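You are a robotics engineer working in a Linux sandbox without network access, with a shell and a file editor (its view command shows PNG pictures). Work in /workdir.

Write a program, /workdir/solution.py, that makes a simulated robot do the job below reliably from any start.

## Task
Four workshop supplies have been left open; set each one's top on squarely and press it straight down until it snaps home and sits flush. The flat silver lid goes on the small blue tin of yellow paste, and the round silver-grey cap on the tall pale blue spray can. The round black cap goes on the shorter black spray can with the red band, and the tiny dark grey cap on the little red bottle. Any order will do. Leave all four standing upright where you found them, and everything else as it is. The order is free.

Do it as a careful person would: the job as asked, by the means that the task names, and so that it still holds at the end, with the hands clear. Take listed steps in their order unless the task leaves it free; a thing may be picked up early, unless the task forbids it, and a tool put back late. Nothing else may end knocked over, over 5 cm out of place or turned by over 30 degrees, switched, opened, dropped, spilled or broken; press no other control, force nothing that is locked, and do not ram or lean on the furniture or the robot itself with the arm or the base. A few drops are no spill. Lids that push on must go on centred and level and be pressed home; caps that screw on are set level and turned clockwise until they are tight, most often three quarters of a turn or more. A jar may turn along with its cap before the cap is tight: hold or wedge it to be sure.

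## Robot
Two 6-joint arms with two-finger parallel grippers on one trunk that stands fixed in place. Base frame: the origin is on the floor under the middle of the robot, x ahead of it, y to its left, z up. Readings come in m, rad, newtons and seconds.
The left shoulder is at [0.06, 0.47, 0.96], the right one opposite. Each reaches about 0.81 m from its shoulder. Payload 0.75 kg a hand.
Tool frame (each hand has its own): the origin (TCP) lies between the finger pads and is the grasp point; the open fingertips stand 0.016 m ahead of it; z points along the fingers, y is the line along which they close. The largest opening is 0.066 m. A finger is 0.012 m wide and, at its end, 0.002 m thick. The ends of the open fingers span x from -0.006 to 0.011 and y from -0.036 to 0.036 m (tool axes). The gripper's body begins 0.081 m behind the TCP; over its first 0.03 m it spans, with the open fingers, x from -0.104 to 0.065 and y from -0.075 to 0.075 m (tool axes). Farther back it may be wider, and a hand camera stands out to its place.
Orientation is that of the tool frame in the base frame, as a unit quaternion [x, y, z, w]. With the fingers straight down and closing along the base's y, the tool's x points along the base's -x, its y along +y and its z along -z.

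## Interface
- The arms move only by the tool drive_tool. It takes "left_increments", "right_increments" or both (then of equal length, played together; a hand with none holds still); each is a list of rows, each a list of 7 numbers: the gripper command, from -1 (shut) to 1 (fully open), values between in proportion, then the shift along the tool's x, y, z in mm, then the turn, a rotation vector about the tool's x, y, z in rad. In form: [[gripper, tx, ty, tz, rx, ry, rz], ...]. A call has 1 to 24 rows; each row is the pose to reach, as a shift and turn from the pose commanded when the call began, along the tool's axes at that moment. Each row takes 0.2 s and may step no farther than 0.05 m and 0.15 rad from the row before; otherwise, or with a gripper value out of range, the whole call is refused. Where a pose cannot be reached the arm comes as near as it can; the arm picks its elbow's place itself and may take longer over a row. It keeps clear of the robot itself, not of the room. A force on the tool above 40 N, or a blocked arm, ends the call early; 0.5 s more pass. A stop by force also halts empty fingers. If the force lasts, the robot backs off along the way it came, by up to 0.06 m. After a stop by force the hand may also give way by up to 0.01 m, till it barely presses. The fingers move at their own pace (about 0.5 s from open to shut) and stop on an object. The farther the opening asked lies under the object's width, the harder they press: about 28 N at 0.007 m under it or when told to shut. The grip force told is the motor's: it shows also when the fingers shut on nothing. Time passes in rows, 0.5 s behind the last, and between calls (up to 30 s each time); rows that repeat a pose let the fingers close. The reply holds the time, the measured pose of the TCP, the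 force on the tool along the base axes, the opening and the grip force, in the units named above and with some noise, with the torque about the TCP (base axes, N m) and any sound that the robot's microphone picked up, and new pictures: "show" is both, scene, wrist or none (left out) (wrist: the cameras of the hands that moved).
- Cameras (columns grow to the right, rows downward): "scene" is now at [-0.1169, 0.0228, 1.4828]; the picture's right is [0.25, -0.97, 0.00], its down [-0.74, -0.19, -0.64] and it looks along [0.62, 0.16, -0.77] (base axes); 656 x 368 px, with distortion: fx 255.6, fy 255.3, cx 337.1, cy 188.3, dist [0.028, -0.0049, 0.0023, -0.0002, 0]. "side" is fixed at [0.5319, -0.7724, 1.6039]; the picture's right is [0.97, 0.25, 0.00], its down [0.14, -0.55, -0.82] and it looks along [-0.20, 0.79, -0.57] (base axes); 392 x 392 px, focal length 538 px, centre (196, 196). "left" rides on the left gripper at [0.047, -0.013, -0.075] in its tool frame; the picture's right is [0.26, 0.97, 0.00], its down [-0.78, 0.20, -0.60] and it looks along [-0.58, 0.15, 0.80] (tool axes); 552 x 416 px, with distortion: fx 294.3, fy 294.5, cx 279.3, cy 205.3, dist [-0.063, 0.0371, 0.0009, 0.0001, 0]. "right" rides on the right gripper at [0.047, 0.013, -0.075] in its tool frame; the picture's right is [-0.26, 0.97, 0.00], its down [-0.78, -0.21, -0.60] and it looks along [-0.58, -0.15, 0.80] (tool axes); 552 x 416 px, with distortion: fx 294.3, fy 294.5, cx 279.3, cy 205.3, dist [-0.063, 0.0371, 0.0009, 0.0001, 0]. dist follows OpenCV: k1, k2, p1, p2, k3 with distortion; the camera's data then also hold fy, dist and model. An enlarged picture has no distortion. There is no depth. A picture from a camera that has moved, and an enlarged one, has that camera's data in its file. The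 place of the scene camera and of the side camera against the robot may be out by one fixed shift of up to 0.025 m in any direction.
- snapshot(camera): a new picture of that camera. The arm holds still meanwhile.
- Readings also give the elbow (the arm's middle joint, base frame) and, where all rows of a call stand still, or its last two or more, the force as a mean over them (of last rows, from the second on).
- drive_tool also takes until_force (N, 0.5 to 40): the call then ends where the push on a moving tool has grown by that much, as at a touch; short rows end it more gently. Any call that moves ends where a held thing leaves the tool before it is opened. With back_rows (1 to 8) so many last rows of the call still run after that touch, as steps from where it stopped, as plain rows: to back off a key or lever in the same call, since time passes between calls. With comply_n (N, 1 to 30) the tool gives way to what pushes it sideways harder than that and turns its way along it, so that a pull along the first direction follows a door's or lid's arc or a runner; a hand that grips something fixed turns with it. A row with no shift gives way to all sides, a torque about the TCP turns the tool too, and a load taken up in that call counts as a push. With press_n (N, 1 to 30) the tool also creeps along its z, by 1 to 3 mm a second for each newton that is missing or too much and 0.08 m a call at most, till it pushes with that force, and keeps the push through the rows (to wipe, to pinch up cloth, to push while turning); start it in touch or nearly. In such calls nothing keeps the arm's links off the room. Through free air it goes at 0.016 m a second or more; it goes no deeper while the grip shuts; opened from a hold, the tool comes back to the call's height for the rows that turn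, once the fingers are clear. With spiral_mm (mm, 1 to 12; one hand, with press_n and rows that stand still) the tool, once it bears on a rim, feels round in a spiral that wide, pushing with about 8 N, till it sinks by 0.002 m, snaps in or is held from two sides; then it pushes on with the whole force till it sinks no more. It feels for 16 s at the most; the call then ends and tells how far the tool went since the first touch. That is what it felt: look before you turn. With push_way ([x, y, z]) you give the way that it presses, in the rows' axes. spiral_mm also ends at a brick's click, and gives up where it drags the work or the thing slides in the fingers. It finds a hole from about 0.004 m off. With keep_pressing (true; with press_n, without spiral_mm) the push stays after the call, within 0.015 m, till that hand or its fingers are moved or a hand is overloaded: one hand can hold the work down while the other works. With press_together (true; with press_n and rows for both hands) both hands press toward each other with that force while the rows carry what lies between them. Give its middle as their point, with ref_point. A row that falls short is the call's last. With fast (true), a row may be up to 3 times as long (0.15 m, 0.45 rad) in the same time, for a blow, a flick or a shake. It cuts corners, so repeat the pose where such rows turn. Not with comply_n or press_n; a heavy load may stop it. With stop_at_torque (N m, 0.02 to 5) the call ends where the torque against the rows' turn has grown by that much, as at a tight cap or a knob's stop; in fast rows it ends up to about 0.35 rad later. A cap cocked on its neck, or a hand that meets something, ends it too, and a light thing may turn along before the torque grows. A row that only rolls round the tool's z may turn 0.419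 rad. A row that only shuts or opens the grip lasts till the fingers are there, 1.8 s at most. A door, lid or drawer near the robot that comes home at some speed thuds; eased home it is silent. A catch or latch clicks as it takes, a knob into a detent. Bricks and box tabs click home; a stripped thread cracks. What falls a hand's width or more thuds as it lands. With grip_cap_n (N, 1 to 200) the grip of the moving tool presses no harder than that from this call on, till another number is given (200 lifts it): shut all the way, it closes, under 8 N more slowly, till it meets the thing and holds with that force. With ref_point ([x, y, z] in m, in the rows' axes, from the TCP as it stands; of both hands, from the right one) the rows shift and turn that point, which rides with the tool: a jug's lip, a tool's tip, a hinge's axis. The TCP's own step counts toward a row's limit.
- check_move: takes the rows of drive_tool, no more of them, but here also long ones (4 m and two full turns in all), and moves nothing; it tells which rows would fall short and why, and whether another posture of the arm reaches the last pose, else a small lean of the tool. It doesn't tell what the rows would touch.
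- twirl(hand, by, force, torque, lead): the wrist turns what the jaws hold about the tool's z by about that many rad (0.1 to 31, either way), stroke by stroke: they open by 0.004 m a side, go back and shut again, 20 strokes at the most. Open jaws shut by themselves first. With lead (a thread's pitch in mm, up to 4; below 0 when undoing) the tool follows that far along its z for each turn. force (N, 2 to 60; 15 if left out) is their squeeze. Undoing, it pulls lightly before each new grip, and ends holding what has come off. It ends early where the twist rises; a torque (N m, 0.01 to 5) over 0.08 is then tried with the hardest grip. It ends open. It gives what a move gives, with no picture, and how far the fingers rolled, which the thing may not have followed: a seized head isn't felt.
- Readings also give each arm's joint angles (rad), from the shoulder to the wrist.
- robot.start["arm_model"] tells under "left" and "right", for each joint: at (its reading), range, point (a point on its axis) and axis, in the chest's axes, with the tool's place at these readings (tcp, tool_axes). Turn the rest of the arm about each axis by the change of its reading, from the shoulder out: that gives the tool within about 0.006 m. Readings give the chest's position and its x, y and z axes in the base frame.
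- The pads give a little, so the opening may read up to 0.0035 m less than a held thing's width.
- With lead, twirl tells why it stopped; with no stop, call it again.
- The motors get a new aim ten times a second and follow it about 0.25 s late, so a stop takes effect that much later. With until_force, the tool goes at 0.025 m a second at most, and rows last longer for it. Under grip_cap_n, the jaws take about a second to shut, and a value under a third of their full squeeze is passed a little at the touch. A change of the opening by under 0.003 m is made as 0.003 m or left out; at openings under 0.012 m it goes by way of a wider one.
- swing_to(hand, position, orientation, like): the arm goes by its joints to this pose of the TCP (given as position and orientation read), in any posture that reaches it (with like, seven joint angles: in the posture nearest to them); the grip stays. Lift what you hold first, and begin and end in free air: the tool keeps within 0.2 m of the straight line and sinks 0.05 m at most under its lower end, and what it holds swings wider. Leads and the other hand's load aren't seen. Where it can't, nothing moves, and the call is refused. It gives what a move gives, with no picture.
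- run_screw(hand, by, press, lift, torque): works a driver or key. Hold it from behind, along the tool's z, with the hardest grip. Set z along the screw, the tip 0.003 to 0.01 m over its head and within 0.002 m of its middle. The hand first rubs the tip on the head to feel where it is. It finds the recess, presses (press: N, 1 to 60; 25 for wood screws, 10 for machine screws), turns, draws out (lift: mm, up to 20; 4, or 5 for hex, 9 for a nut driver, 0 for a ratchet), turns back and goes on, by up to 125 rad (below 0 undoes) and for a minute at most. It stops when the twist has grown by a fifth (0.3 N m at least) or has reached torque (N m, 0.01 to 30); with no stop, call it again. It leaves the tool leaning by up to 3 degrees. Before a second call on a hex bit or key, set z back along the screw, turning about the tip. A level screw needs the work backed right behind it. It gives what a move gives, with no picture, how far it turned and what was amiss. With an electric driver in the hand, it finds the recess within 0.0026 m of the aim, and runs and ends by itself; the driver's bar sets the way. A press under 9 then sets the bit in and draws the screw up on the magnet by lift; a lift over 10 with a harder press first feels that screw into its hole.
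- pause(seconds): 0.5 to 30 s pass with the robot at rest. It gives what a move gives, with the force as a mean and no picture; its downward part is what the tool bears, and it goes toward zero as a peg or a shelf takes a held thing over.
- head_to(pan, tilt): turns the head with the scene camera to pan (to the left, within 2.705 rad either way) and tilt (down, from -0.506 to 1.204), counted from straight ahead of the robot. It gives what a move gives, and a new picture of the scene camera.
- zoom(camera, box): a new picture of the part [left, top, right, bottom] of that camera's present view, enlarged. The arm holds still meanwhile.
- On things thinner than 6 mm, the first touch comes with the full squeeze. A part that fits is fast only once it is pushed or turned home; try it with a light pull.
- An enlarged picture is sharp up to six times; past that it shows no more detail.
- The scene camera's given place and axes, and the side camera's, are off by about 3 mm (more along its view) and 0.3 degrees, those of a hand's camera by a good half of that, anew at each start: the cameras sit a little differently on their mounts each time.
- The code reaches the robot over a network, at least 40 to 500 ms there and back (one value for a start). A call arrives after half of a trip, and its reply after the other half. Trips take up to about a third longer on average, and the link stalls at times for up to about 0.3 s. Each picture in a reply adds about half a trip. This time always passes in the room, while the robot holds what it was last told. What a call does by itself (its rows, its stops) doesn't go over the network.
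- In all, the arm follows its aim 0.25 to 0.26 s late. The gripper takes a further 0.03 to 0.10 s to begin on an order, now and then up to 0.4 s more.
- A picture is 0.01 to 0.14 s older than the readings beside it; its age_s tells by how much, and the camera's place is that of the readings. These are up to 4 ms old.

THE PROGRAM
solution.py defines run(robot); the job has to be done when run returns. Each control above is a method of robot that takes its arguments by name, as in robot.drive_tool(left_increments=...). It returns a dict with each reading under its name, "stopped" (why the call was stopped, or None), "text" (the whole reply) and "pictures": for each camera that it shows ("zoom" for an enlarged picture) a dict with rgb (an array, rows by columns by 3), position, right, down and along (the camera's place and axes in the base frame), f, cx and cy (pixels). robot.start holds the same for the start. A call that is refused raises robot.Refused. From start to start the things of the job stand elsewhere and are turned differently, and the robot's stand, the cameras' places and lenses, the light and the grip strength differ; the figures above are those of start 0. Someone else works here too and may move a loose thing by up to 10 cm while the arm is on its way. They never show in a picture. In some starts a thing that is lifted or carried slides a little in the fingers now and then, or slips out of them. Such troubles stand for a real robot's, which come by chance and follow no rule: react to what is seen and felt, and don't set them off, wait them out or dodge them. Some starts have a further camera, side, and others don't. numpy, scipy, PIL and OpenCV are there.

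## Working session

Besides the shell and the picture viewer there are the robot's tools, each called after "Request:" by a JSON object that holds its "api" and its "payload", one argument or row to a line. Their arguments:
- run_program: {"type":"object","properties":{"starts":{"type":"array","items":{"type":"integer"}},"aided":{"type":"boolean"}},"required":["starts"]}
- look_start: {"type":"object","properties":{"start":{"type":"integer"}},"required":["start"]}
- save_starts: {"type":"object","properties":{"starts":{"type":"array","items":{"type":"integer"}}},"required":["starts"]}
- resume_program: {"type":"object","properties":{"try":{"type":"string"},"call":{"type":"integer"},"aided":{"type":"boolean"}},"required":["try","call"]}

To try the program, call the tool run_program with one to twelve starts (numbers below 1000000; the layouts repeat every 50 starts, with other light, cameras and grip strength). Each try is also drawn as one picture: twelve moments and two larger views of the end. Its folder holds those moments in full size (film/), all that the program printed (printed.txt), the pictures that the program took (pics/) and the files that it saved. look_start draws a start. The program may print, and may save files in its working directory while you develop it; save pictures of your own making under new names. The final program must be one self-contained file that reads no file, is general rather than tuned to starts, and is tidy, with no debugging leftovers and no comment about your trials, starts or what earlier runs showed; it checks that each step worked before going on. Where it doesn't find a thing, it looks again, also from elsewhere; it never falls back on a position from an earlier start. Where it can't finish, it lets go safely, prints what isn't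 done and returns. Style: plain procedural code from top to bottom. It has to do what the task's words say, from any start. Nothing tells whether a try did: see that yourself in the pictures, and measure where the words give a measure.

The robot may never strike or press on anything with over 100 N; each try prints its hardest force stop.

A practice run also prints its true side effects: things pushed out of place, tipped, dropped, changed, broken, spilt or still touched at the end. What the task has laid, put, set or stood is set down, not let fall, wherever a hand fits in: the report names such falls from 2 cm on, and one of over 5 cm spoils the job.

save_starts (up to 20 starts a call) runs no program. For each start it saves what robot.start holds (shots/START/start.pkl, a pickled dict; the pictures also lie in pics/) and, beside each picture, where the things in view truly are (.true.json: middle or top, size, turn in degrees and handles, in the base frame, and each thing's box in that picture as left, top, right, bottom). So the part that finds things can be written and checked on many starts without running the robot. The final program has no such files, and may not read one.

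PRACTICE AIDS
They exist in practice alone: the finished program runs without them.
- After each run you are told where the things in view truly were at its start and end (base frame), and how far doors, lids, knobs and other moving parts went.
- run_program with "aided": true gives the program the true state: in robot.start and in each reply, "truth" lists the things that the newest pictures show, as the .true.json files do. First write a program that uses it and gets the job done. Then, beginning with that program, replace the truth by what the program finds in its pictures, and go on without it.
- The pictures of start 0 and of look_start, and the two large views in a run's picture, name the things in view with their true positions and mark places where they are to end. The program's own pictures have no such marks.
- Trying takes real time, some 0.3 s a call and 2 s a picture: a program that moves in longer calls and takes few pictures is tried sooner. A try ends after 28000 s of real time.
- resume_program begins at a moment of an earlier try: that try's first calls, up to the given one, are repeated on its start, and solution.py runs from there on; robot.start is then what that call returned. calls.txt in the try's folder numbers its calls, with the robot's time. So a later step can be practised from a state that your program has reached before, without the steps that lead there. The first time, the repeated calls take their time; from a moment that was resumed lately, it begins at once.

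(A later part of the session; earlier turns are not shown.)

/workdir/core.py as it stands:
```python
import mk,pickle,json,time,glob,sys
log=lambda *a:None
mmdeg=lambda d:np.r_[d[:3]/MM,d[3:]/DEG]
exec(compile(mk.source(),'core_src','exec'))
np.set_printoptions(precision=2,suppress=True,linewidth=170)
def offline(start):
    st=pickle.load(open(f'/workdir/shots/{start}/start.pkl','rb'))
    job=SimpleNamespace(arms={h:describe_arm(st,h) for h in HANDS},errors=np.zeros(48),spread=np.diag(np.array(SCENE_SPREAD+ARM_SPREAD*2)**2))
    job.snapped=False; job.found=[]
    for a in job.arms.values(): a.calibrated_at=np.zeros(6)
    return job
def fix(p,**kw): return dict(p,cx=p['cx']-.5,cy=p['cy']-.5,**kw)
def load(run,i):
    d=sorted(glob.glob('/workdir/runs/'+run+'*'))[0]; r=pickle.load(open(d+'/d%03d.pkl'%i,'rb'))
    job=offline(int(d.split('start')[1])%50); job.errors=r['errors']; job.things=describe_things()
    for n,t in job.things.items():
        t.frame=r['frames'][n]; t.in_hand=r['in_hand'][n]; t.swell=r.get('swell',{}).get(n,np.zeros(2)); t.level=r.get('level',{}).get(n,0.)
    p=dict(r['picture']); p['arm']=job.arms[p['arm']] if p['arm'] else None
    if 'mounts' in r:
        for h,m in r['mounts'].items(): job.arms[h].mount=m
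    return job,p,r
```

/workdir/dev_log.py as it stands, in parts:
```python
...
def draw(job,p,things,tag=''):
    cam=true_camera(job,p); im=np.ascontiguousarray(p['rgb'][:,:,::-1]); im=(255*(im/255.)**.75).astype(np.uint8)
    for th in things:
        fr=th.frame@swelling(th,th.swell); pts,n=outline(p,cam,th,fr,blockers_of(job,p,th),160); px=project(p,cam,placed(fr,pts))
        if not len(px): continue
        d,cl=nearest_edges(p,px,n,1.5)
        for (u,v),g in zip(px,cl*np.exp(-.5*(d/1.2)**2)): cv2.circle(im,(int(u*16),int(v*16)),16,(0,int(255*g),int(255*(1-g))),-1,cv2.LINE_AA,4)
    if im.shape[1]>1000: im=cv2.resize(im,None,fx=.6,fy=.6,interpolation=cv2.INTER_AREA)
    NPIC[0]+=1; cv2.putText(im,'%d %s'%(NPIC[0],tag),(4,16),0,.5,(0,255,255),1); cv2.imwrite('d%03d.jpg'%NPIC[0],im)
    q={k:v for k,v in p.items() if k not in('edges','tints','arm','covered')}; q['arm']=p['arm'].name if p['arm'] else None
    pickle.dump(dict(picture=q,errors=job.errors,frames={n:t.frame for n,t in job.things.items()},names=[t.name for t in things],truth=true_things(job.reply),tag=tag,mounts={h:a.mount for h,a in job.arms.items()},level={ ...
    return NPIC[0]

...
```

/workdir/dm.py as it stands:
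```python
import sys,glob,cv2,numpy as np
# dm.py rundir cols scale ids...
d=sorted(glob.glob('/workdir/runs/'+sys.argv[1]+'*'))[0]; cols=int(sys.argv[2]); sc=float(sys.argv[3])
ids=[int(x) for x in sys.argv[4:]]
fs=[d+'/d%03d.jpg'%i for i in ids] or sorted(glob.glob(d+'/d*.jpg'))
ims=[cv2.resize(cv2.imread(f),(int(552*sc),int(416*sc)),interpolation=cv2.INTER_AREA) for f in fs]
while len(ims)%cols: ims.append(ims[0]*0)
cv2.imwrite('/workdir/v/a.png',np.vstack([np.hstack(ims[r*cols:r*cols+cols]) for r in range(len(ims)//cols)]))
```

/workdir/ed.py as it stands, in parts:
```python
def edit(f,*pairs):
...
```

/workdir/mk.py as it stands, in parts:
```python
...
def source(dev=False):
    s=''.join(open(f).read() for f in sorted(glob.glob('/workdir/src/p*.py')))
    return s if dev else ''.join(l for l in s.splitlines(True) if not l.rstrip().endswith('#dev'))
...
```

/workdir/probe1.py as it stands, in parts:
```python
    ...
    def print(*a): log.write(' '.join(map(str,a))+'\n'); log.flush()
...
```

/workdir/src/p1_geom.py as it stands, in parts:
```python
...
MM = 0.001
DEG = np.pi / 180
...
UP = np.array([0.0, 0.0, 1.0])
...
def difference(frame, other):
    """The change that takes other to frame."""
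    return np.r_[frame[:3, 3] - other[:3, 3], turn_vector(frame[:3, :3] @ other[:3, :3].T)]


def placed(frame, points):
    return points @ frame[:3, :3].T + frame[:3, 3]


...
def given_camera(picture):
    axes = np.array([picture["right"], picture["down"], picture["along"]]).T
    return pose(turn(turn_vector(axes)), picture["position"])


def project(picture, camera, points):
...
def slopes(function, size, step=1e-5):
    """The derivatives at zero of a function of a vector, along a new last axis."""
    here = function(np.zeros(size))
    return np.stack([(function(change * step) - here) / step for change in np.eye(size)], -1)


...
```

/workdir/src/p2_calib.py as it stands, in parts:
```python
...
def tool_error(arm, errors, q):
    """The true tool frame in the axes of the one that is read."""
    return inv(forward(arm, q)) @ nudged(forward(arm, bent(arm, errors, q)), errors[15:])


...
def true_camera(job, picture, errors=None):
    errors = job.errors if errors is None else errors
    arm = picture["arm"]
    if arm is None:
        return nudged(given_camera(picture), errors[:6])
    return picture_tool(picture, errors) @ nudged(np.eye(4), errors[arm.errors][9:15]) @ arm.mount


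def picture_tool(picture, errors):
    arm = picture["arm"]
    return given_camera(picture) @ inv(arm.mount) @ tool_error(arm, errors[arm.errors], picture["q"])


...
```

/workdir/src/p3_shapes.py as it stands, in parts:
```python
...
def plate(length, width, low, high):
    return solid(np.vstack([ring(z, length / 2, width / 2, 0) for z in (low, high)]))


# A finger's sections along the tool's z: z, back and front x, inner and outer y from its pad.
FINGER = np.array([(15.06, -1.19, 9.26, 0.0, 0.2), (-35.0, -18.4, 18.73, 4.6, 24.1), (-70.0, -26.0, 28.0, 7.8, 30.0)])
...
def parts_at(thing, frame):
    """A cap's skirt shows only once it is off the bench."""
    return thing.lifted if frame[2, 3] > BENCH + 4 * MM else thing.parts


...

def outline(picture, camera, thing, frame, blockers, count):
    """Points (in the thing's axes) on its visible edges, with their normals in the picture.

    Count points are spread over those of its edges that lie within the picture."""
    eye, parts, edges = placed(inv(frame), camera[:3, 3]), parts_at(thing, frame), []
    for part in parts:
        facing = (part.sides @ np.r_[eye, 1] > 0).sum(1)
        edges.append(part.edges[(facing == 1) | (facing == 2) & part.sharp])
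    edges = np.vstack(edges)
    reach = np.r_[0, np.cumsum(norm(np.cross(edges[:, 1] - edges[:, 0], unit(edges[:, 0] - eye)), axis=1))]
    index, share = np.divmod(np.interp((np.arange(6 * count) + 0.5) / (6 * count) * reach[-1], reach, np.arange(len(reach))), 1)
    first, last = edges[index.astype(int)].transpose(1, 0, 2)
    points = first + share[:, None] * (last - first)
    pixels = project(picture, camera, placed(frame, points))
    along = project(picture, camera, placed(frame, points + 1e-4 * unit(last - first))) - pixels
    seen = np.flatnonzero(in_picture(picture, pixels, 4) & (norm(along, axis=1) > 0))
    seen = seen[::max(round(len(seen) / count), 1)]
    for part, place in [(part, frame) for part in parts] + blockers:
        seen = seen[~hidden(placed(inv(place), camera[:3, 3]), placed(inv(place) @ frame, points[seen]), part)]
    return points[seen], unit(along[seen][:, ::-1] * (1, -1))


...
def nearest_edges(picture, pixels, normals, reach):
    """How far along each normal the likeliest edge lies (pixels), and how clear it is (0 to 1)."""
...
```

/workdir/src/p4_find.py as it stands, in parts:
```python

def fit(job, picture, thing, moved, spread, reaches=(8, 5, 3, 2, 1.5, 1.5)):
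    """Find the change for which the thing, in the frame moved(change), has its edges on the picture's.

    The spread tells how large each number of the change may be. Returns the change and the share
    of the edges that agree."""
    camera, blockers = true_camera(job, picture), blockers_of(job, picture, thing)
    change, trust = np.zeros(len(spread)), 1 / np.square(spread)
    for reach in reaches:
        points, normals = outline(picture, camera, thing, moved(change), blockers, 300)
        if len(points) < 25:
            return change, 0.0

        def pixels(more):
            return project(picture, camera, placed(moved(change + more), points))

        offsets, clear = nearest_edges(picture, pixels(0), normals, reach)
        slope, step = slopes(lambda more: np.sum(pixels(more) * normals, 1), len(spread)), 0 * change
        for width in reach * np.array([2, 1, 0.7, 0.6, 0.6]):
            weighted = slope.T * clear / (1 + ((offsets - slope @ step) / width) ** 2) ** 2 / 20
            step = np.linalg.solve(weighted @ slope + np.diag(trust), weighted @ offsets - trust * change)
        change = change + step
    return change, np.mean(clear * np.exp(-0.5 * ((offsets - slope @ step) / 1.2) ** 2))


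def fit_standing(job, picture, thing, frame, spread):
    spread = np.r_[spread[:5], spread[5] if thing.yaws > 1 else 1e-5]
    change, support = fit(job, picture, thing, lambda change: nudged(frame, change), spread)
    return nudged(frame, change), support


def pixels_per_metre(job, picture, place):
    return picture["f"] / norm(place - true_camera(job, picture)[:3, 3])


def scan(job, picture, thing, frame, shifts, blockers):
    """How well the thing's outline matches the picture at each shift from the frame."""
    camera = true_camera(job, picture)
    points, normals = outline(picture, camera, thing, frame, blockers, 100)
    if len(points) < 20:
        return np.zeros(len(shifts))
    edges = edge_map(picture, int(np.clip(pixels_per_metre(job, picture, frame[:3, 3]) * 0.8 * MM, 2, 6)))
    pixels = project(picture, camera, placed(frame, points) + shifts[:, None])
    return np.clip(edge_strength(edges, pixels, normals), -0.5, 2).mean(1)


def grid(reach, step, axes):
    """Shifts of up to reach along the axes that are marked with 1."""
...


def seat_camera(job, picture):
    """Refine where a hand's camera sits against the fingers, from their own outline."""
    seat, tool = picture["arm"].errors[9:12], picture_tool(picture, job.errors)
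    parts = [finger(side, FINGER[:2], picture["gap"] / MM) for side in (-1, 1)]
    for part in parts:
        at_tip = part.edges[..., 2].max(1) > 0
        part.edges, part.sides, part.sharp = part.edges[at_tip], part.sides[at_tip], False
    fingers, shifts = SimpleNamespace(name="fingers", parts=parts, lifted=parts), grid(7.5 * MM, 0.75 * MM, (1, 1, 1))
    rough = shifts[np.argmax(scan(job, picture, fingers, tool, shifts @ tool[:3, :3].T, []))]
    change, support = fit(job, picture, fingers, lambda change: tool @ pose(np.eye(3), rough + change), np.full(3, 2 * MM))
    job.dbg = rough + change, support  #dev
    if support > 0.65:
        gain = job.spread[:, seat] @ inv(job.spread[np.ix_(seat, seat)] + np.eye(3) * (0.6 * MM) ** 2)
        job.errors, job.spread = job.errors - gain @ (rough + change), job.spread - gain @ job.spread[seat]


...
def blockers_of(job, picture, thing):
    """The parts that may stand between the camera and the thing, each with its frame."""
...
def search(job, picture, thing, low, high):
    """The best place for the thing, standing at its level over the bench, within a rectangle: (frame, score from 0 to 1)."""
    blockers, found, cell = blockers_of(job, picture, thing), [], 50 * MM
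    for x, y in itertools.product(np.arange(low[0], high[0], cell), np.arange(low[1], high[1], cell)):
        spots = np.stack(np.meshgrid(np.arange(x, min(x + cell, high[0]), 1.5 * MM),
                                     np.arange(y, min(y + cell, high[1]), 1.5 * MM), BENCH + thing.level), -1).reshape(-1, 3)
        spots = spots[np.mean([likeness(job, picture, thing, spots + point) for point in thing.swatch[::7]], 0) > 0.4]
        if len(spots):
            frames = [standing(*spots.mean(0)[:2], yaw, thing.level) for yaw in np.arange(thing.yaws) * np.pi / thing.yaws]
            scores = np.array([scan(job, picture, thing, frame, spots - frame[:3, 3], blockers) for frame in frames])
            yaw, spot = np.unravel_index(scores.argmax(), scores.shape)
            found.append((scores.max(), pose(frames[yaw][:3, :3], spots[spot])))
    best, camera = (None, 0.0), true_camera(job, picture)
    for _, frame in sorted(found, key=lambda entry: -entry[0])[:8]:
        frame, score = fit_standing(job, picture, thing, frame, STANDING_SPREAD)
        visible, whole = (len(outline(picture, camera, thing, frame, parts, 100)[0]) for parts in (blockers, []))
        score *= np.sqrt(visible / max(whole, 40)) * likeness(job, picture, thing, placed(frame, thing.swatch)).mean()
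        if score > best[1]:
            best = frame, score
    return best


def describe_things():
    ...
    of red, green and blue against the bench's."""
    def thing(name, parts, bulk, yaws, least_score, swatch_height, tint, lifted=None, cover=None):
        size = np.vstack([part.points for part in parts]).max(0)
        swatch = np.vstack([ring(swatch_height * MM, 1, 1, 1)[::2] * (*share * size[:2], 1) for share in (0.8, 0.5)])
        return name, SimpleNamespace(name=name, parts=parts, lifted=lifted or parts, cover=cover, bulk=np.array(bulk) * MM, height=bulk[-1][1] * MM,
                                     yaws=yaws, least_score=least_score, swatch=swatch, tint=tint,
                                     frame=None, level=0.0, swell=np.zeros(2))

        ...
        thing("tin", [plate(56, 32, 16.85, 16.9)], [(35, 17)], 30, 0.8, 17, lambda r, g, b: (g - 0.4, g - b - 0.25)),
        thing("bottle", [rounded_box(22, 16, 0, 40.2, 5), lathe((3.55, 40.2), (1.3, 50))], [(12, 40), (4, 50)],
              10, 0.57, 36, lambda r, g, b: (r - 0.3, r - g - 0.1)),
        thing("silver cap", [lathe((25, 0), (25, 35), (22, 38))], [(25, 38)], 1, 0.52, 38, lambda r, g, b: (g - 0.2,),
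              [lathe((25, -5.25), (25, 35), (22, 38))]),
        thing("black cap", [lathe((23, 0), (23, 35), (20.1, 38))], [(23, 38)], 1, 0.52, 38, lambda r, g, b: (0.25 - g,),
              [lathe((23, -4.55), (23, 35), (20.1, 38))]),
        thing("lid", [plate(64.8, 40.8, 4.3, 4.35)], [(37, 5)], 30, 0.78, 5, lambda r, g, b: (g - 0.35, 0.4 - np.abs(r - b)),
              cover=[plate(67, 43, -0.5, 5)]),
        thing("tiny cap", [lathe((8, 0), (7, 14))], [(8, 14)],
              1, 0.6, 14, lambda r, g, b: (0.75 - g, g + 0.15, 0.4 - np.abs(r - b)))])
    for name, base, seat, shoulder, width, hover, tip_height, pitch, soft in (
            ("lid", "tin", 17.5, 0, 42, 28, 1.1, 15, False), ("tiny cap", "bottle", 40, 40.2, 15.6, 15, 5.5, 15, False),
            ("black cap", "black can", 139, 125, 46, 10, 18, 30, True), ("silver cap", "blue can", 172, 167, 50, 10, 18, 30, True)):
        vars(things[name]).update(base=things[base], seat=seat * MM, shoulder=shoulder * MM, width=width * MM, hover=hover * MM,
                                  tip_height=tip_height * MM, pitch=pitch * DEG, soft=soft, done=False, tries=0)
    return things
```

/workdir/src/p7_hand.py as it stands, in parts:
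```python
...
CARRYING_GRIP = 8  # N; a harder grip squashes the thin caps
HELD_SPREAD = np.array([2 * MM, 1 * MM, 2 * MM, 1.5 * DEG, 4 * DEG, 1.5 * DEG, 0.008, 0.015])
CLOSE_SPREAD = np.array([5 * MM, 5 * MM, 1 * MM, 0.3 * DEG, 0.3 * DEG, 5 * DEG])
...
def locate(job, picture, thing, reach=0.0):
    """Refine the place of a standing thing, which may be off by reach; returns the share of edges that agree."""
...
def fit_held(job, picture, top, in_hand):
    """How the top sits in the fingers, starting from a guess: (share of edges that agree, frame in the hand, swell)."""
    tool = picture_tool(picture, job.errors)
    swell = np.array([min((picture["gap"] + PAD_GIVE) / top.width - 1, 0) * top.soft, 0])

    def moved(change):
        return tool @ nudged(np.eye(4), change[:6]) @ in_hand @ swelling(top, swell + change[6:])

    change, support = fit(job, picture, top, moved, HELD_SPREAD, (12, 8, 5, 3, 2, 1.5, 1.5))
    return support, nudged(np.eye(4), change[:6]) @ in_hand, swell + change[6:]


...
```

View /workdir/v/a.png

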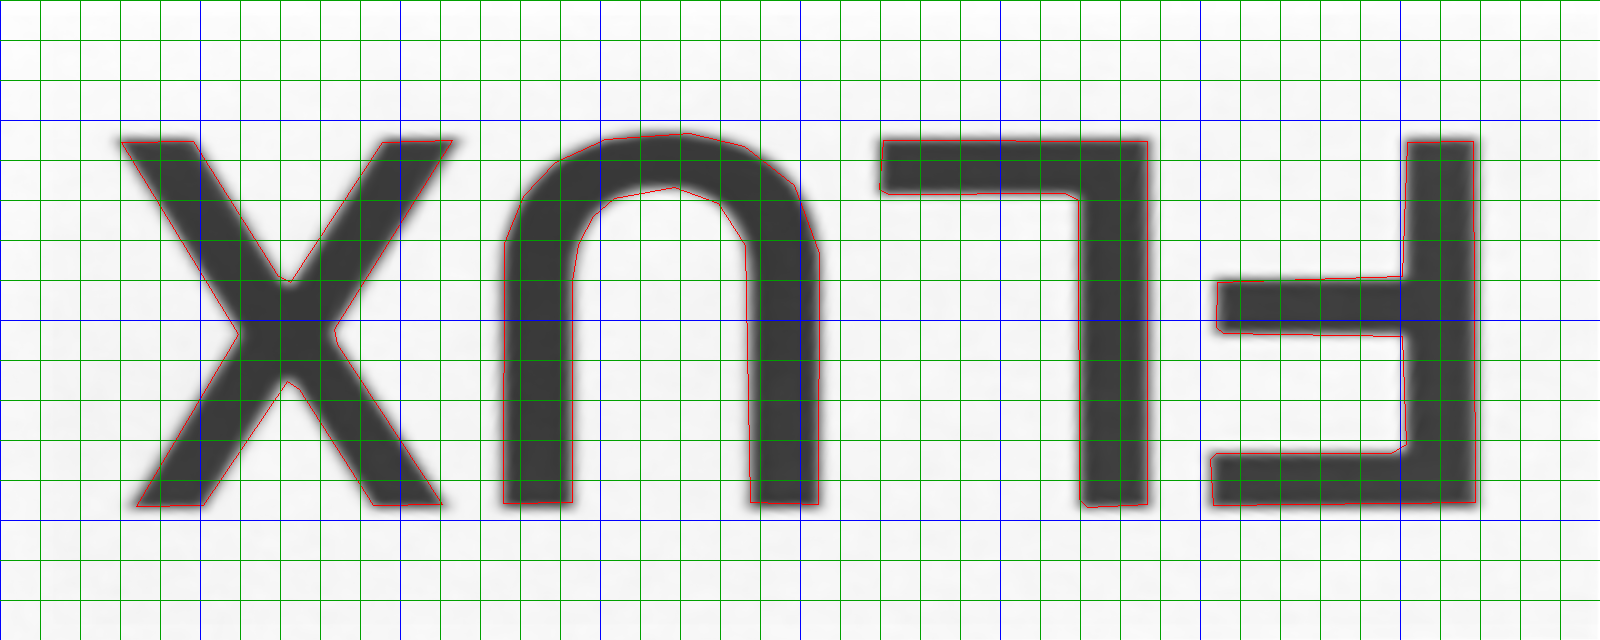

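```bash
cd /workdir && cp -r src src_017 && python - <<'E'
from ed import edit
edit('p2_calib.py',('return given_camera(picture) @ inv(arm.mount) @ tool_error(arm, errors[arm.errors], picture["q"])','return picture["read"] @ tool_error(arm, errors[arm.errors], picture["q"])'))
edit('p3_shapes.py',
('''# A finger's sections''','''# The outlines of the letters printed on the lid, as x and y in mm from its middle.
LETTERS = (
    (-16.9, -4.55, -16.9, 4.65, -10.25, 4.65, -10.25, 3.3, -15.1, 3.3, -15.1, 0.4, -10.4, 0.4, -10.4, -1, -15.1, -1, -15.1, -4.55),
    (-8.7, -4.55, -8.7, 4.65, -6.95, 4.65, -6.95, -3.15, -2, -3.15, -2, -4.55),
    (-0.5, 4.65, -0.5, -1.7, 0.15, -3.4, 1.4, -4.35, 3.4, -4.7, 5.4, -4.4, 6.9, -3.2, 7.45, -1.7,
     7.45, 4.65, 5.7, 4.65, 5.7, -1.4, 4.9, -2.9, 3.4, -3.3, 2, -2.9, 1.25, -1.4, 1.25, 4.65),
    (8.6, -4.55, 11.65, 0.35, 8.9, 4.65, 10.7, 4.65, 12.8, 1.45, 14.9, 4.65, 16.7, 4.65, 14, 0.35,
     17.05, -4.55, 15.15, -4.55, 12.8, -0.85, 10.45, -4.55))


def lettering(way, z):
    """A flat part whose edges are those of the letters, reading one way (1) or the other (-1)."""
    loops = [np.insert(way * np.reshape(letter, (-1, 2)), 2, z, axis=1) * MM for letter in LETTERS]
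    part = plate(35, 10, z - 0.05, z)
    part.edges = np.vstack([np.stack([loop, np.roll(loop, 1, 0)], 1) for loop in loops])
    part.sides, part.sharp = np.tile(np.r_[UP, -z * MM], (len(part.edges), 2, 1)), True
    return part


# A finger's sections'''),
('''def outline(picture, camera, thing, frame, blockers, count):
    """Points (in the thing's axes) on its visible edges, with their normals in the picture.

    Count points are spread over those of its edges that lie within the picture."""
    eye, parts, edges = placed(inv(frame), camera[:3, 3]), parts_at(thing, frame), []
''','''def outline(picture, camera, parts, frame, blockers, count):
    """Points (in the parts' axes) on their visible edges, with their normals in the picture.

    Count points are spread over those edges that lie within the picture."""
    eye, edges = placed(inv(frame), camera[:3, 3]), []
'''),
('''    edges = np.vstack(edges)
''','''    edges = np.vstack(edges)
    if not len(edges):
        return np.zeros((0, 3)), np.zeros((0, 2))
'''))
edit('p4_find.py',
(('def fit(job','def fit_standing'),'''def fit_edges(picture, camera, parts, blockers, moved, spread, change, reaches):
    """Improve the change for which the parts, in the frame moved(change), have their edges on the picture's.

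    The spread tells how large each number of the change may be. Returns the share of the edges
    that agree (nan if too few are in view) and the change."""
    trust = 1 / np.square(spread)
    for reach in reaches:
        points, normals = outline(picture, camera, parts, moved(change), blockers, 300)
        if len(points) < 25:
            return 0.0, change

        def pixels(more):
            return project(picture, camera, placed(moved(change + more), points))

        offsets, clear = nearest_edges(picture, pixels(0), normals, reach)
        slope, step = slopes(lambda more: np.sum(pixels(more) * normals, 1), len(spread)), 0 * change
        for width in reach * np.array([2, 1, 0.7, 0.6, 0.6]):
            weighted = slope.T * clear / (1 + ((offsets - slope @ step) / width) ** 2) ** 2 / 20
            step = np.linalg.solve(weighted @ slope + np.diag(trust), weighted @ offsets - trust * change)
        change = change + step
    return np.mean(clear * np.exp(-0.5 * ((offsets - slope @ step) / 1.2) ** 2)), change


def fit(job, picture, thing, moved, spread, reaches=(8, 5, 3, 2, 1.5, 1.5)):
    """Fit a thing to a picture. From close by, print tells more than a shiny rim, whose bright part shifts with the light."""
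    camera, blockers, frame = true_camera(job, picture), blockers_of(job, picture, thing), moved(0 * spread)
    support, change = fit_edges(picture, camera, parts_at(thing, frame), blockers, moved, spread, 0 * spread, reaches)
    if thing.prints and pixels_per_metre(job, picture, frame[:3, 3]) > 3000:
        starts = [0 * spread] + [change + np.r_[shift, 0 * spread[3:]] for shift in grid(1 * MM, 1 * MM, (1, 1, 0))]
        fits = [fit_edges(picture, camera, [part], blockers, moved, spread, start, (4, 2.5, 1.5, 1.5))
                for part in thing.prints for start in starts]
        job.fits = support, change, fits  #dev
        support, change = max(fits + [(0.65 * support, change)], key=lambda found: found[0])
    return change, support


'''.replace(' (nan if too few are in view)','')),
('points, normals = outline(picture, camera, thing, frame, blockers, 100)','points, normals = outline(picture, camera, parts_at(thing, frame), frame, blockers, 100)'),
('len(outline(picture, camera, thing, frame, parts, 100)[0]) for parts in (blockers, []))','len(outline(picture, camera, parts_at(thing, frame), frame, before, 100)[0]) for before in (blockers, []))'),
('name="fingers", parts=parts, lifted=parts)','name="fingers", parts=parts, lifted=parts, prints=())'),
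('lifted=None, cover=None):','lifted=None, cover=None, prints=()):'),
('cover=cover, ','cover=cover, prints=prints, '),
('cover=[plate(67, 43, -0.5, 5)])','cover=[plate(67, 43, -0.5, 5)], prints=[lettering(way, 5) for way in (1, -1)])'))
edit('p7_hand.py',('fit(job, picture, top, moved, HELD_SPREAD, (12','fit(job, picture, top, moved, np.r_[HELD_SPREAD, SWELL_SPREAD * (top.soft or 0.01)], (12'),
('4 * DEG, 1.5 * DEG, 0.008, 0.015])','4 * DEG, 1.5 * DEG])\nSWELL_SPREAD = np.array([0.008, 0.015])'))
edit('/workdir/core.py',("    return job,p,r","    if p['arm'] and 'read' not in p: p['read']=given_camera(p)@inv(p['arm'].mount)\n    return job,p,r"))
edit('/workdir/dev_log.py',("outline(p,cam,th,fr,","outline(p,cam,parts_at(th,fr),fr,"))
E
cat > t34.py <<'E'
import mk
from core import *
exec(compile(mk.source(True),'core_src','exec'))
np.set_printoptions(precision=1)
for run in ('017_start4','017_start55','017_start17','017_start8','016_start6','017_start20','017_start22','017_start24','017_start10'):
    print(run); ih=None
    for i in range(2,12):
        job,p,r=load(run,i); top=job.things['lid']
        if 'lid' not in r['names'] or p['arm'] is None: continue
        t=time.time(); job.fits=(0,0,[(0,0)]*2)
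        if top.in_hand is None:
            f=top.frame; s=locate(job,p,top); d=mmdeg(difference(top.frame,f)); o=top.frame[:3,3]/MM
        else:
            if ih is None: ih=top.in_hand
            s,n,sw=fit_held(job,p,top,ih); d=mmdeg(difference(n,ih)); ih=n; f=picture_tool(p,job.errors)@n
            o=((f[:3,3]-job.things['tin'].frame[:3,3])/MM-(np.array(r['truth']['lid']['centre'])-r['truth']['tin']['centre'])/MM-(0,0,6)) if 'tin' in r['truth'] and 'lid' in r['truth'] else ''
        print(' ',i,'%.2f plate %.2f'%(s,job.fits[0]),np.round(sorted({round(x[0],2)*100 for x in job.fits[2]})[::-1][:4]),d,o,'%.1fs'%(time.time()-t),int(pixels_per_metre(job,p,top.frame[:3,3])))
E
python t34.py
```

```text
017_start4
  2 0.94 plate 0.75 [94. 60. 59. 30.] [ 1.1  0.6  0.9 -0.1  0.   0. ] [ 453.9 -158.   900.2] 0.3s 4928
  3 0.94 plate 0.77 [94. 60. 42. 31.] [ 1.2  0.6  0.8 -0.1  0.   0. ] [ 453.9 -158.   900.1] 0.3s 5245
  4 0.94 plate 0.77 [94. 59. 42. 30.] [ 1.2  0.6  0.7 -0.1  0.  -0. ] [ 453.7 -158.2  900.2] 0.3s 5392
  5 0.94 plate 0.94 [94. 93. 49. 43.] [ 0.3 -0.4 -0.8  0.1 -0.  -0.1] [ 0.1 -0.8 -0.4] 0.3s 5508
  6 0.95 plate 0.94 [95. 94. 49. 43.] [ 0.2  0.  -0.3 -0.   0.2  0. ] [ 0.3 -0.3 -0.6] 0.3s 5531
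  7 0.92 plate 0.91 [92. 51. 44. 34.] [-0.1  0.1  0.1 -0.   0.1  0. ] [ 0.1  0.2 -0.7] 0.3s 4949
  8 0.92 plate 0.91 [92. 51. 50. 44.] [-0.   0.   0.1 -0.  -0.  -0. ] [ 0.   0.3 -0.5] 0.3s 4980
  10 0.12 plate 0.12 [12. 11. 10.  9.] [-1.9  1.  -0.3 -0.3 -0.6  0.4] [ 4.2  2.2 27.2] 0.3s 4986
  11 0.14 plate 0.00 [0] [ 0.  -0.2  0.   0.1 -0.1 -0.1] [ 3.7  4.5 41.2] 0.0s 2243
017_start55
  2 0.91 plate 0.73 [91. 89. 74. 63.] [ 0.2  2.3 -0.4 -0.4 -0.1  0.1] [395.2  -9.  899.7] 0.3s 6698
  3 0.89 plate 0.90 [89. 66. 61. 50.] [ 0.3 -0.6  0.2 -0.2  0.  -0.1] [395.1  -9.  899.5] 0.3s 6653
  4 0.90 plate 0.89 [90. 58. 57. 53.] [ 0.2 -2.4  0.2  0.1 -0.2  0.1] [395.3  -8.3 899.5] 0.3s 6952
  5 0.63 plate 0.91 [63. 61. 56. 55.] [ 0.2 -0.3 -0.1  0.3  0.7 -0. ] [ 0.9  1.7 -0.8] 0.3s 6984
  6 0.64 plate 0.92 [64. 63. 60. 56.] [ 0.  -0.  -0.   0.1  0.  -0.1] [ 0.4  1.4 -0.7] 0.3s 6969
  7 0.77 plate 0.84 [77. 64. 63. 62.] [ 0.2 -0.   0.1 -0.  -1.  -0. ] [-0.3  1.6 -0.7] 0.3s 5029
  8 0.84 plate 0.87 [84. 58. 56. 54.] [ 0.   0.  -0.1 -0.1 -0.1 -0.1] [-1.2  0.7 -0.8] 0.3s 6022
  9 0.88 plate 0.86 [88. 56. 54. 52.] [ 0.1  0.  -0.1 -0.   0.1  0. ] [-0.8  1.6 -0.8] 0.3s 6855
  10 0.88 plate 0.86 [88. 56. 54. 52.] [ 0.1 -0.  -0.1 -0.   0.   0. ] [-0.3  1.1 -0.1] 0.3s 6879
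  11 0.88 plate 0.86 [88. 56. 54. 51.] [ 0.   0.  -0.1 -0.   0.  -0. ] [-0.9  1.  -0.8] 0.3s 6890
017_start17
  2 0.93 plate 0.86 [93. 91. 67. 42.] [ 0.4  1.3 -0.6  0.  -0.   0. ] [ 463.1 -166.2  899.9] 0.3s 6254
  3 0.93 plate 0.85 [93. 77. 74. 44.] [ 0.4  1.4 -0.5 -0.2 -0.   0. ] [ 463.3 -166.2  899.9] 0.3s 6800
  4 0.93 plate 0.80 [93. 60. 44. 37.] [ 0.4  1.6 -0.4 -0.2 -0.   0.1] [ 463.2 -166.2  900.1] 0.3s 7428
  5 0.92 plate 0.76 [92. 48. 44. 42.] [-0.6 -0.1  0.1 -0.1  1.   0.1] [ 0.8  0.  -0.2] 0.3s 7692
  6 0.93 plate 0.85 [93. 48. 43. 37.] [-0.2 -0.1  0.4 -0.1 -0.1  0. ] [ 1.   1.  -0.2] 0.3s 7612
  7 0.92 plate 0.70 [92. 54. 51. 49.] [-0.1 -0.   0.2 -0.  -0.  -0. ] [-0.4 -0.1  0.1] 0.3s 5717
  8 0.93 plate 0.73 [93. 61. 51. 44.] [-0.1 -0.   0.1 -0.  -0.   0. ] [-0.2 -1.  -0.2] 0.3s 5753
  9 0.93 plate 0.75 [93. 61. 51. 44.] [-0.  -0.   0.1  0.  -0.  -0. ] [ 0.5 -0.7 -0.1] 0.3s 5750
  10 0.93 plate 0.72 [93. 52. 47. 44.] [-0.  -0.   0.1 -0.  -0.  -0. ] [-0.2 -0.1  0. ] 0.3s 6713
  11 0.94 plate 0.73 [94. 52. 47. 44.] [-0.  -0.   0.1 -0.  -0.  -0. ] [ 0.2 -0.2 -0.1] 0.3s 6715
017_start8
  2 0.94 plate 0.76 [94. 42. 31. 28.] [-0.6  0.1  0.4 -0.  -0.  -0.2] [401.2   8.  900.1] 0.3s 4913
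  3 0.95 plate 0.74 [95. 43. 31. 27.] [-0.6  0.2  0.2 -0.  -0.  -0.2] [401.1   7.6 900.1] 0.3s 5069
  4 0.94 plate 0.74 [94. 91. 42. 41.] [-0.7  0.4 -0.  -0.  -0.  -0.3] [401.2   7.6 900.1] 0.3s 5401
  5 0.94 plate 0.89 [94. 43. 37. 32.] [-0.3 -0.3  0.   0.   0.1  0. ] [-0.4 -0.5  0.6] 0.3s 5659
  6 0.94 plate 0.84 [94. 43. 38. 32.] [-0.1 -0.   0.1 -0.1 -0.1  0. ] [ 0.5 -0.5  0.9] 0.3s 5610
  7 0.95 plate 0.86 [95. 54. 43. 34.] [ 0.  0. -0. -0. -0. -0.] [ 0.5 -0.8  0.2] 0.3s 4670
  8 0.95 plate 0.87 [95. 44. 33. 27.] [-0.  0.  0. -0. -0. -0.] [ 0.6 -0.2  0.9] 0.3s 4926
  9 0.95 plate 0.81 [95. 43. 33. 32.] [-0. -0.  0. -0. -0. -0.] [ 0.4 -0.4  0.5] 0.3s 5238
  10 0.95 plate 0.87 [95. 43. 41. 33.] [ 0.  0. -0. -0.  0. -0.] [ 0.1 -0.7  0.8] 0.3s 5464
  11 0.95 plate 0.87 [95. 44. 42. 33.] [ 0. -0. -0. -0.  0.  0.] [ 0.5 -0.5 -0.1] 0.3s 5454
016_start6
  2 0.94 plate 0.75 [94. 59. 41. 29.] [ 1.1  0.5  0.9 -0.1  0.   0.1] [396.8 -81.8 900.4] 0.3s 4815
  3 0.94 plate 0.75 [94. 59. 41. 30.] [ 1.1  0.5  1.  -0.1  0.   0.1] [396.7 -81.9 900.4] 0.3s 4944
  4 0.94 plate 0.75 [94. 59. 41. 30.] [ 1.1  0.6  1.  -0.1  0.   0.1] [396.7 -81.9 900.2] 0.3s 5082
  5 0.87 plate 0.83 [87. 36. 30. 27.] [-1.2  0.4 -1.4 -0.3  2.6 -0.3] [-0.2 -1.4 -3.2] 0.3s 5109
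  6 0.91 plate 0.88 [91. 40. 32. 29.] [ 0.6  0.2 -1.  -0.1  1.2 -0. ] [ 0.1 -0.5 -1.5] 0.3s 4921
  7 0.93 plate 0.84 [93. 44. 33. 31.] [ 0.3  0.1 -0.6 -0.   0.8  0.1] [ 0.5 -0.1 -1.4] 0.3s 4797
  8 0.94 plate 0.93 [94. 50. 44. 32.] [ 0.2  0.1 -0.4  0.   0.4  0. ] [ 0.6  0.  -1.1] 0.3s 4974
  9 0.94 plate 0.94 [94. 51. 50. 44.] [ 0.2  0.  -0.3  0.   0.3  0. ] [ 0.  -0.3 -1.3] 0.3s 5003
  10 0.94 plate 0.93 [94. 50. 44. 32.] [ 0.1  0.  -0.1  0.   0.1 -0. ] [ 0.8 -0.4 -0.3] 0.3s 4958
  11 0.94 plate 0.93 [94. 44. 33. 32.] [ 0.   0.  -0.1  0.   0.1  0. ] [ 1.2  0.5 -0.4] 0.3s 4960
017_start20
  2 0.81 plate 0.73 [81. 76. 53. 42.] [ 0.6  2.7 -1.  -0.3 -0.1  0. ] [ 499.6 -110.5  899.9] 0.3s 6850
  3 0.81 plate 0.74 [81. 62. 45. 44.] [ 0.4  3.  -0.8 -0.5 -0.1  0.1] [ 499.5 -110.6  899.9] 0.3s 7403
  4 0.88 plate 0.74 [88. 67. 59. 44.] [ 0.4  3.  -0.6 -0.5 -0.1  0.1] [ 499.7 -111.1  900.2] 0.3s 7622
  5 0.84 plate 0.81 [84. 54. 52. 49.] [-0.4 -0.2 -0.3  0.   1.3  0.1] [-1.  -1.3  0.1] 0.3s 7873
  6 0.89 plate 0.81 [89. 55. 53. 50.] [-0.1 -0.   0.2 -0.1 -0.1 -0. ] [-0.3 -1.4  0.8] 0.3s 7833
  7 0.86 plate 0.75 [86. 56. 51. 47.] [ 0.   0.   0.1 -0.  -0.  -0. ] [-0.4 -1.5 -0.4] 0.3s 5040
  8 0.83 plate 0.86 [83. 57. 52. 48.] [ 0.7 -0.   0.1  0.1  2.2  0.1] [-1.3 -1.5  0.7] 0.3s 5124
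  9 0.88 plate 0.75 [88. 56. 55. 51.] [-0.  -0.   0.2  0.1  0.1  0. ] [-1.1 -1.1  0.4] 0.3s 6139
  10 0.89 plate 0.70 [89. 52. 46. 45.] [-0.2 -0.   0.3  0.  -0.3  0.1] [0.9 2.4 0.2] 0.3s 7844
  11 0.92 plate 0.73 [92. 91. 53. 47.] [-0.1 -0.   0.2  0.  -0.1 -0. ] [ 0.8  2.7 -0.6] 0.3s 7812
017_start22
  2 0.92 plate 0.96 [92. 50. 45. 32.] [ 0.4  0.6 -0.3  0.   0.   0.1] [ 449.9 -150.9  900.1] 0.3s 5817
  3 0.93 plate 0.89 [93. 54. 41. 35.] [ 0.3  0.2 -0.1 -0.   0.   0. ] [ 450.  -150.9  900.1] 0.3s 6390
  4 0.92 plate 0.80 [92. 57. 45. 38.] [ 0.3 -0.2  0.  -0.1 -0.  -0. ] [ 449.9 -151.   900. ] 0.3s 6604
  5 0.91 plate 0.80 [91. 49. 47. 44.] [ 0.3 -0.4 -0.2  0.  -0.2  0.1] [ 0.2  0.8 -1.1] 0.3s 6704
  6 0.92 plate 0.70 [92. 47. 44. 40.] [ 0.   0.  -0.1 -0.   0.1  0.1] [ 0.5  0.9 -0.3] 0.3s 6832
  8 0.91 plate 0.76 [91. 48. 45. 44.] [ 0.   0.  -0.  -0.  -0.   0.1] [-4.1  1.1 -0. ] 0.3s 6831
  10 0.16 plate 0.20 [16. 14. 12. 11.] [ 1.  -0.5  0.1 -0.2 -0.3 -0.3] [ 1.2 -6.1 15.7] 0.3s 5662
  11 0.22 plate 0.10 [22. 21. 20. 17.] [-1.   0.5  0.2  0.2 -2.   0.4] [ 2.1 -0.   9.8] 0.3s 6382
017_start24
  2 0.95 plate 0.87 [95. 42. 31. 25.] [-0.4 -0.1  0.7 -0.1 -0.  -0.1] [ 505.4 -111.4  900.1] 0.3s 5000
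  3 0.95 plate 0.81 [95. 42. 41. 31.] [-0.3 -0.1  0.6 -0.1  0.   0. ] [ 505.3 -111.3  900.1] 0.3s 5130
  4 0.94 plate 0.79 [94. 42. 31. 25.] [-0.4 -0.1  0.6 -0.1 -0.  -0.1] [ 505.1 -111.2  900.1] 0.3s 5376
  5 0.94 plate 0.79 [94. 43. 32. 31.] [-0.1 -0.3 -0.  -0.1 -0.2 -0.1] [ 0.8 -0.4  0.3] 0.3s 5705
  6 0.94 plate 0.75 [94. 43. 32. 31.] [-0.  -0.   0.1 -0.1 -0.1  0. ] [ 0.5 -0.7  0.6] 0.3s 5660
  7 0.93 plate 0.91 [93. 43. 34. 33.] [-0.1  0.   0.  -0.1 -0.1  0. ] [-0.  -0.4 -0. ] 0.3s 4783
  8 0.93 plate 0.91 [93. 43. 33. 31.] [-0. -0.  0. -0. -0.  0.] [-0.6 -0.4  0.1] 0.3s 4924
  9 0.94 plate 0.91 [94. 93. 42. 33.] [-0. -0.  0. -0. -0.  0.] [-0.6  0.4 -0.2] 0.3s 5316
  10 0.94 plate 0.91 [94. 93. 42. 32.] [-0. -0.  0. -0.  0.  0.] [ 0.2 -1.  -0.2] 0.3s 5662
  11 0.94 plate 0.91 [94. 93. 42. 37.] [-0. -0.  0. -0. -0.  0.] [ 0.5 -0.5 -0.1] 0.3s 5662
017_start10
  2 0.94 plate 0.81 [94. 44. 31. 29.] [ 0.2 -0.8 -0.3  0.   0.   0. ] [402.1 -18.9 900.1] 0.3s 4933
  3 0.95 plate 0.83 [95. 85. 80. 44.] [ 0.4 -1.2 -0.7 -0.1  0.  -0. ] [402.1 -19.  900.1] 0.3s 5186
  4 0.95 plate 0.85 [95. 70. 44. 32.] [ 0.4 -1.2 -0.6 -0.1  0.  -0. ] [402.1 -18.8 900.1] 0.3s 5380
  5 0.94 plate 0.91 [94. 93. 47. 43.] [-0.5 -0.5 -0.5 -0.1  1.1 -0.2] [ 1.3 -0.4 -0.6] 0.3s 5687
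  6 0.94 plate 0.84 [94. 49. 32. 31.] [ 0.2 -0.  -0.3 -0.2  0.2 -0. ] [ 0.3 -0.2 -0.9] 0.3s 5637
  7 0.93 plate 0.89 [93. 51. 49. 44.] [ 0.1 -0.1 -0.1 -0.1  0.1 -0. ] [0.1 0.2 0.3] 0.3s 4835
  8 0.94 plate 0.88 [94. 51. 45. 44.] [ 0.1 -0.  -0.1 -0.1  0.1 -0. ] [-0.5 -0.5  0. ] 0.3s 4986
  9 0.94 plate 0.88 [94. 50. 47. 44.] [ 0.  -0.  -0.1 -0.1  0.1 -0. ] [-0.7  0.   0. ] 0.3s 5325
  10 0.94 plate 0.87 [94. 48. 43. 32.] [ 0.   0.  -0.1 -0.1  0.1 -0. ] [-1.7  0.3 -0.3] 0.3s 5914
  11 0.94 plate 0.87 [94. 93. 48. 43.] [ 0.  -0.  -0.1 -0.   0.1 -0. ] [-1.8  0.5  0.2] 0.3s 5912
```

```bash
cd /workdir && sed -n 18,40p runs/017_start20/log.txt | cut -c1-300; python dm.py 017_start20 3 1 8 9 10
```

```text
 held 5 1 0.82 0.82 slip [-0.6  0.4  0.3 -0.  -0.8  0.2] base REL [-193.9   73.7    0.9    0.1   -0.8   31.1] sw [-0. -0.] gap 40.7 lid:[ 502 -111  903] t0 y-90.0 tin:[ 694 -187  908] t0 y-121.0
 held 6 1 0.80 0.80 slip [-0.1  0.   0.2 -0.  -0.   0. ] base REL [-194.5   73.8   24.    -0.3   -0.7   31.1] sw [-0. -0.] gap 40.7 lid:[ 501 -111  926] t0 y-90.0 tin:[ 694 -187  908] t0 y-121.0
 route 0.25
 held 7 1 0.82 0.82 slip [ 0.2 -0.  -0.4 -0.2  0.1  0.1] base 0.99 [-0.4 -0.1  0.1  0.   0.  -0.1] REL [ 0.4 -1.4 52.1  0.1 -0.1  0.2] sw [ 0.1 -0. ] gap 40.7 lid:[ 696 -186  955] t1 y-121.0 tin:[ 694 -187  908] t0 y-121.0
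 held 8 1 0.86 0.86 slip [ 0.8 -0.1  0.   0.1  2.3  0.2] base 0.98 [-0. -0.  0. -0.  0. -0.] REL [-0.  -0.5 45.8  0.7  1.8 -0.7] sw [-0. -0.] gap 40.7 lid:[ 696 -185  948] t3 y-122.0 tin:[ 694 -187  908] t0 y-121.0
 held 9 1 0.83 0.83 slip [-0.  -0.  -0.   0.   0.1 -0. ] base 0.97 [ 0.  0. -0. -0. -0. -0.] REL [ 0.  -0.2 36.1 -0.2 -0.   0.2] sw [ 0. -0.] gap 40.7 lid:[ 696 -185  938] t1 y-121.0 tin:[ 694 -187  908] t0 y-121.0
 held 10 1 0.82 0.82 slip [-0.2  0.1  0.3  0.  -0.4 -0. ] base 0.31 [ 0.5 -0.2 -0.1 -0.   0.  -0.3] REL [-0.5  0.2 24.  -0.2  0.1  0.2] sw [-0. -0.] gap 40.7 lid:[ 695 -185  926] t1 y-121.0 tin:[ 695 -184  908] t0 y-121.0
 held 11 1 0.81 0.81 slip [-0.1  0.   0.3  0.1 -0.   0. ] base 0.31 [ 0.2  0.3 -0.  -0.  -0.   0.9] REL [-0.2  0.8 23.2 -0.2  0.2  0.2] sw [-0. -0.] gap 40.7 lid:[ 695 -185  926] t1 y-121.0 tin:[ 695 -184  908] t0 y-121.0
   step [-0.2  0.1 23.1  0.   0.6  0.3] F [ 1.2 -0.8  1.6] lead [ 0.1 -8.3  5.8  7.9 -2.4 -1.9] gap 40.7
   step [-1.4 -0.1 20.6  0.2  0.8  0.3] F [-15.8  -4.7  -1.3] lead [-0.5 -3.8 -4.1  7.8  0.9 -0.1] gap 40.7
   step [ 0.5 -0.2 22.1 -0.1  0.8  0. ] F [-16.2  -5.    0.3] lead [-0.7 -2.1  2.2 11.  -8.4 -3.4] gap 40.7
   step [ 1.  -0.2 21.6 -0.1  0.8  0. ] F [-12.3  -3.6   2.7] lead [-0.5 -2.6  6.5 11.3 -9.4 -4. ] gap 40.7
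   step [ 0.4  0.2 19.4  0.2  0.7  0.1] F [-5.9 -1.5  1.9] lead [-0.6 -4.3  7.5  9.2 -1.5 -4.4] gap 40.7
   step [ 0.6  0.6 19.3  0.3  0.5  0.3] F [-28.8  -6.9  -1.4] lead [ 0.4 -7.2 16.8  6.4 -8.4 -4.9] gap 40.7
   step [-0.   0.3 17.6  0.6  0.3 -0. ] F [26.6  5.9 11.6] lead [ 1.  -3.6 17.5 -3.1 -0.5 -4.1] gap 40.7
   step [-0.1  0.2 17.9  0.6  0.3 -0. ] F [-14.1  -3.3   2.4] lead [  1.1  -2.8  21.7  -3.1 -10.4  -4.1] gap 40.7
   step [-0.1  0.1 17.8  0.5  0.4  0.1] F [4.6 0.6 9.1] lead [  1.   -2.5  26.3  -2.1 -14.2  -1.4] gap 40.7
   step [ 0.5  0.1 17.7  0.6  0.4 -0.3] F [14.5  3.6 10.9] lead [ -0.2  -2.7  31.8   2.8 -14.8 -11.3] gap 40.7
   EVENT 234.30 snap None [0.066, 0.0407]
   step [ 0.7  0.1 16.8  0.2  0.2 -0.3] F [0.9 0.5 7.8] lead [  0.5   1.1  22.6  -6.9  -2.4 -10.2] gap 40.7
 end 12 True lid:[ 696 -185  920] t0 y-122.0 tin:[ 696 -185  908] t0 y-120.0
FOUND 13 lid^/10:0.86 blue ca/10:0.66 black c/10:0.66 bottle/10:0.63 silver /10:0.80 black c/10:0.85 tiny ca/10:0.89
== tiny cap set left pitch 15 off 0 head 180 cost 0.0 t 257
```

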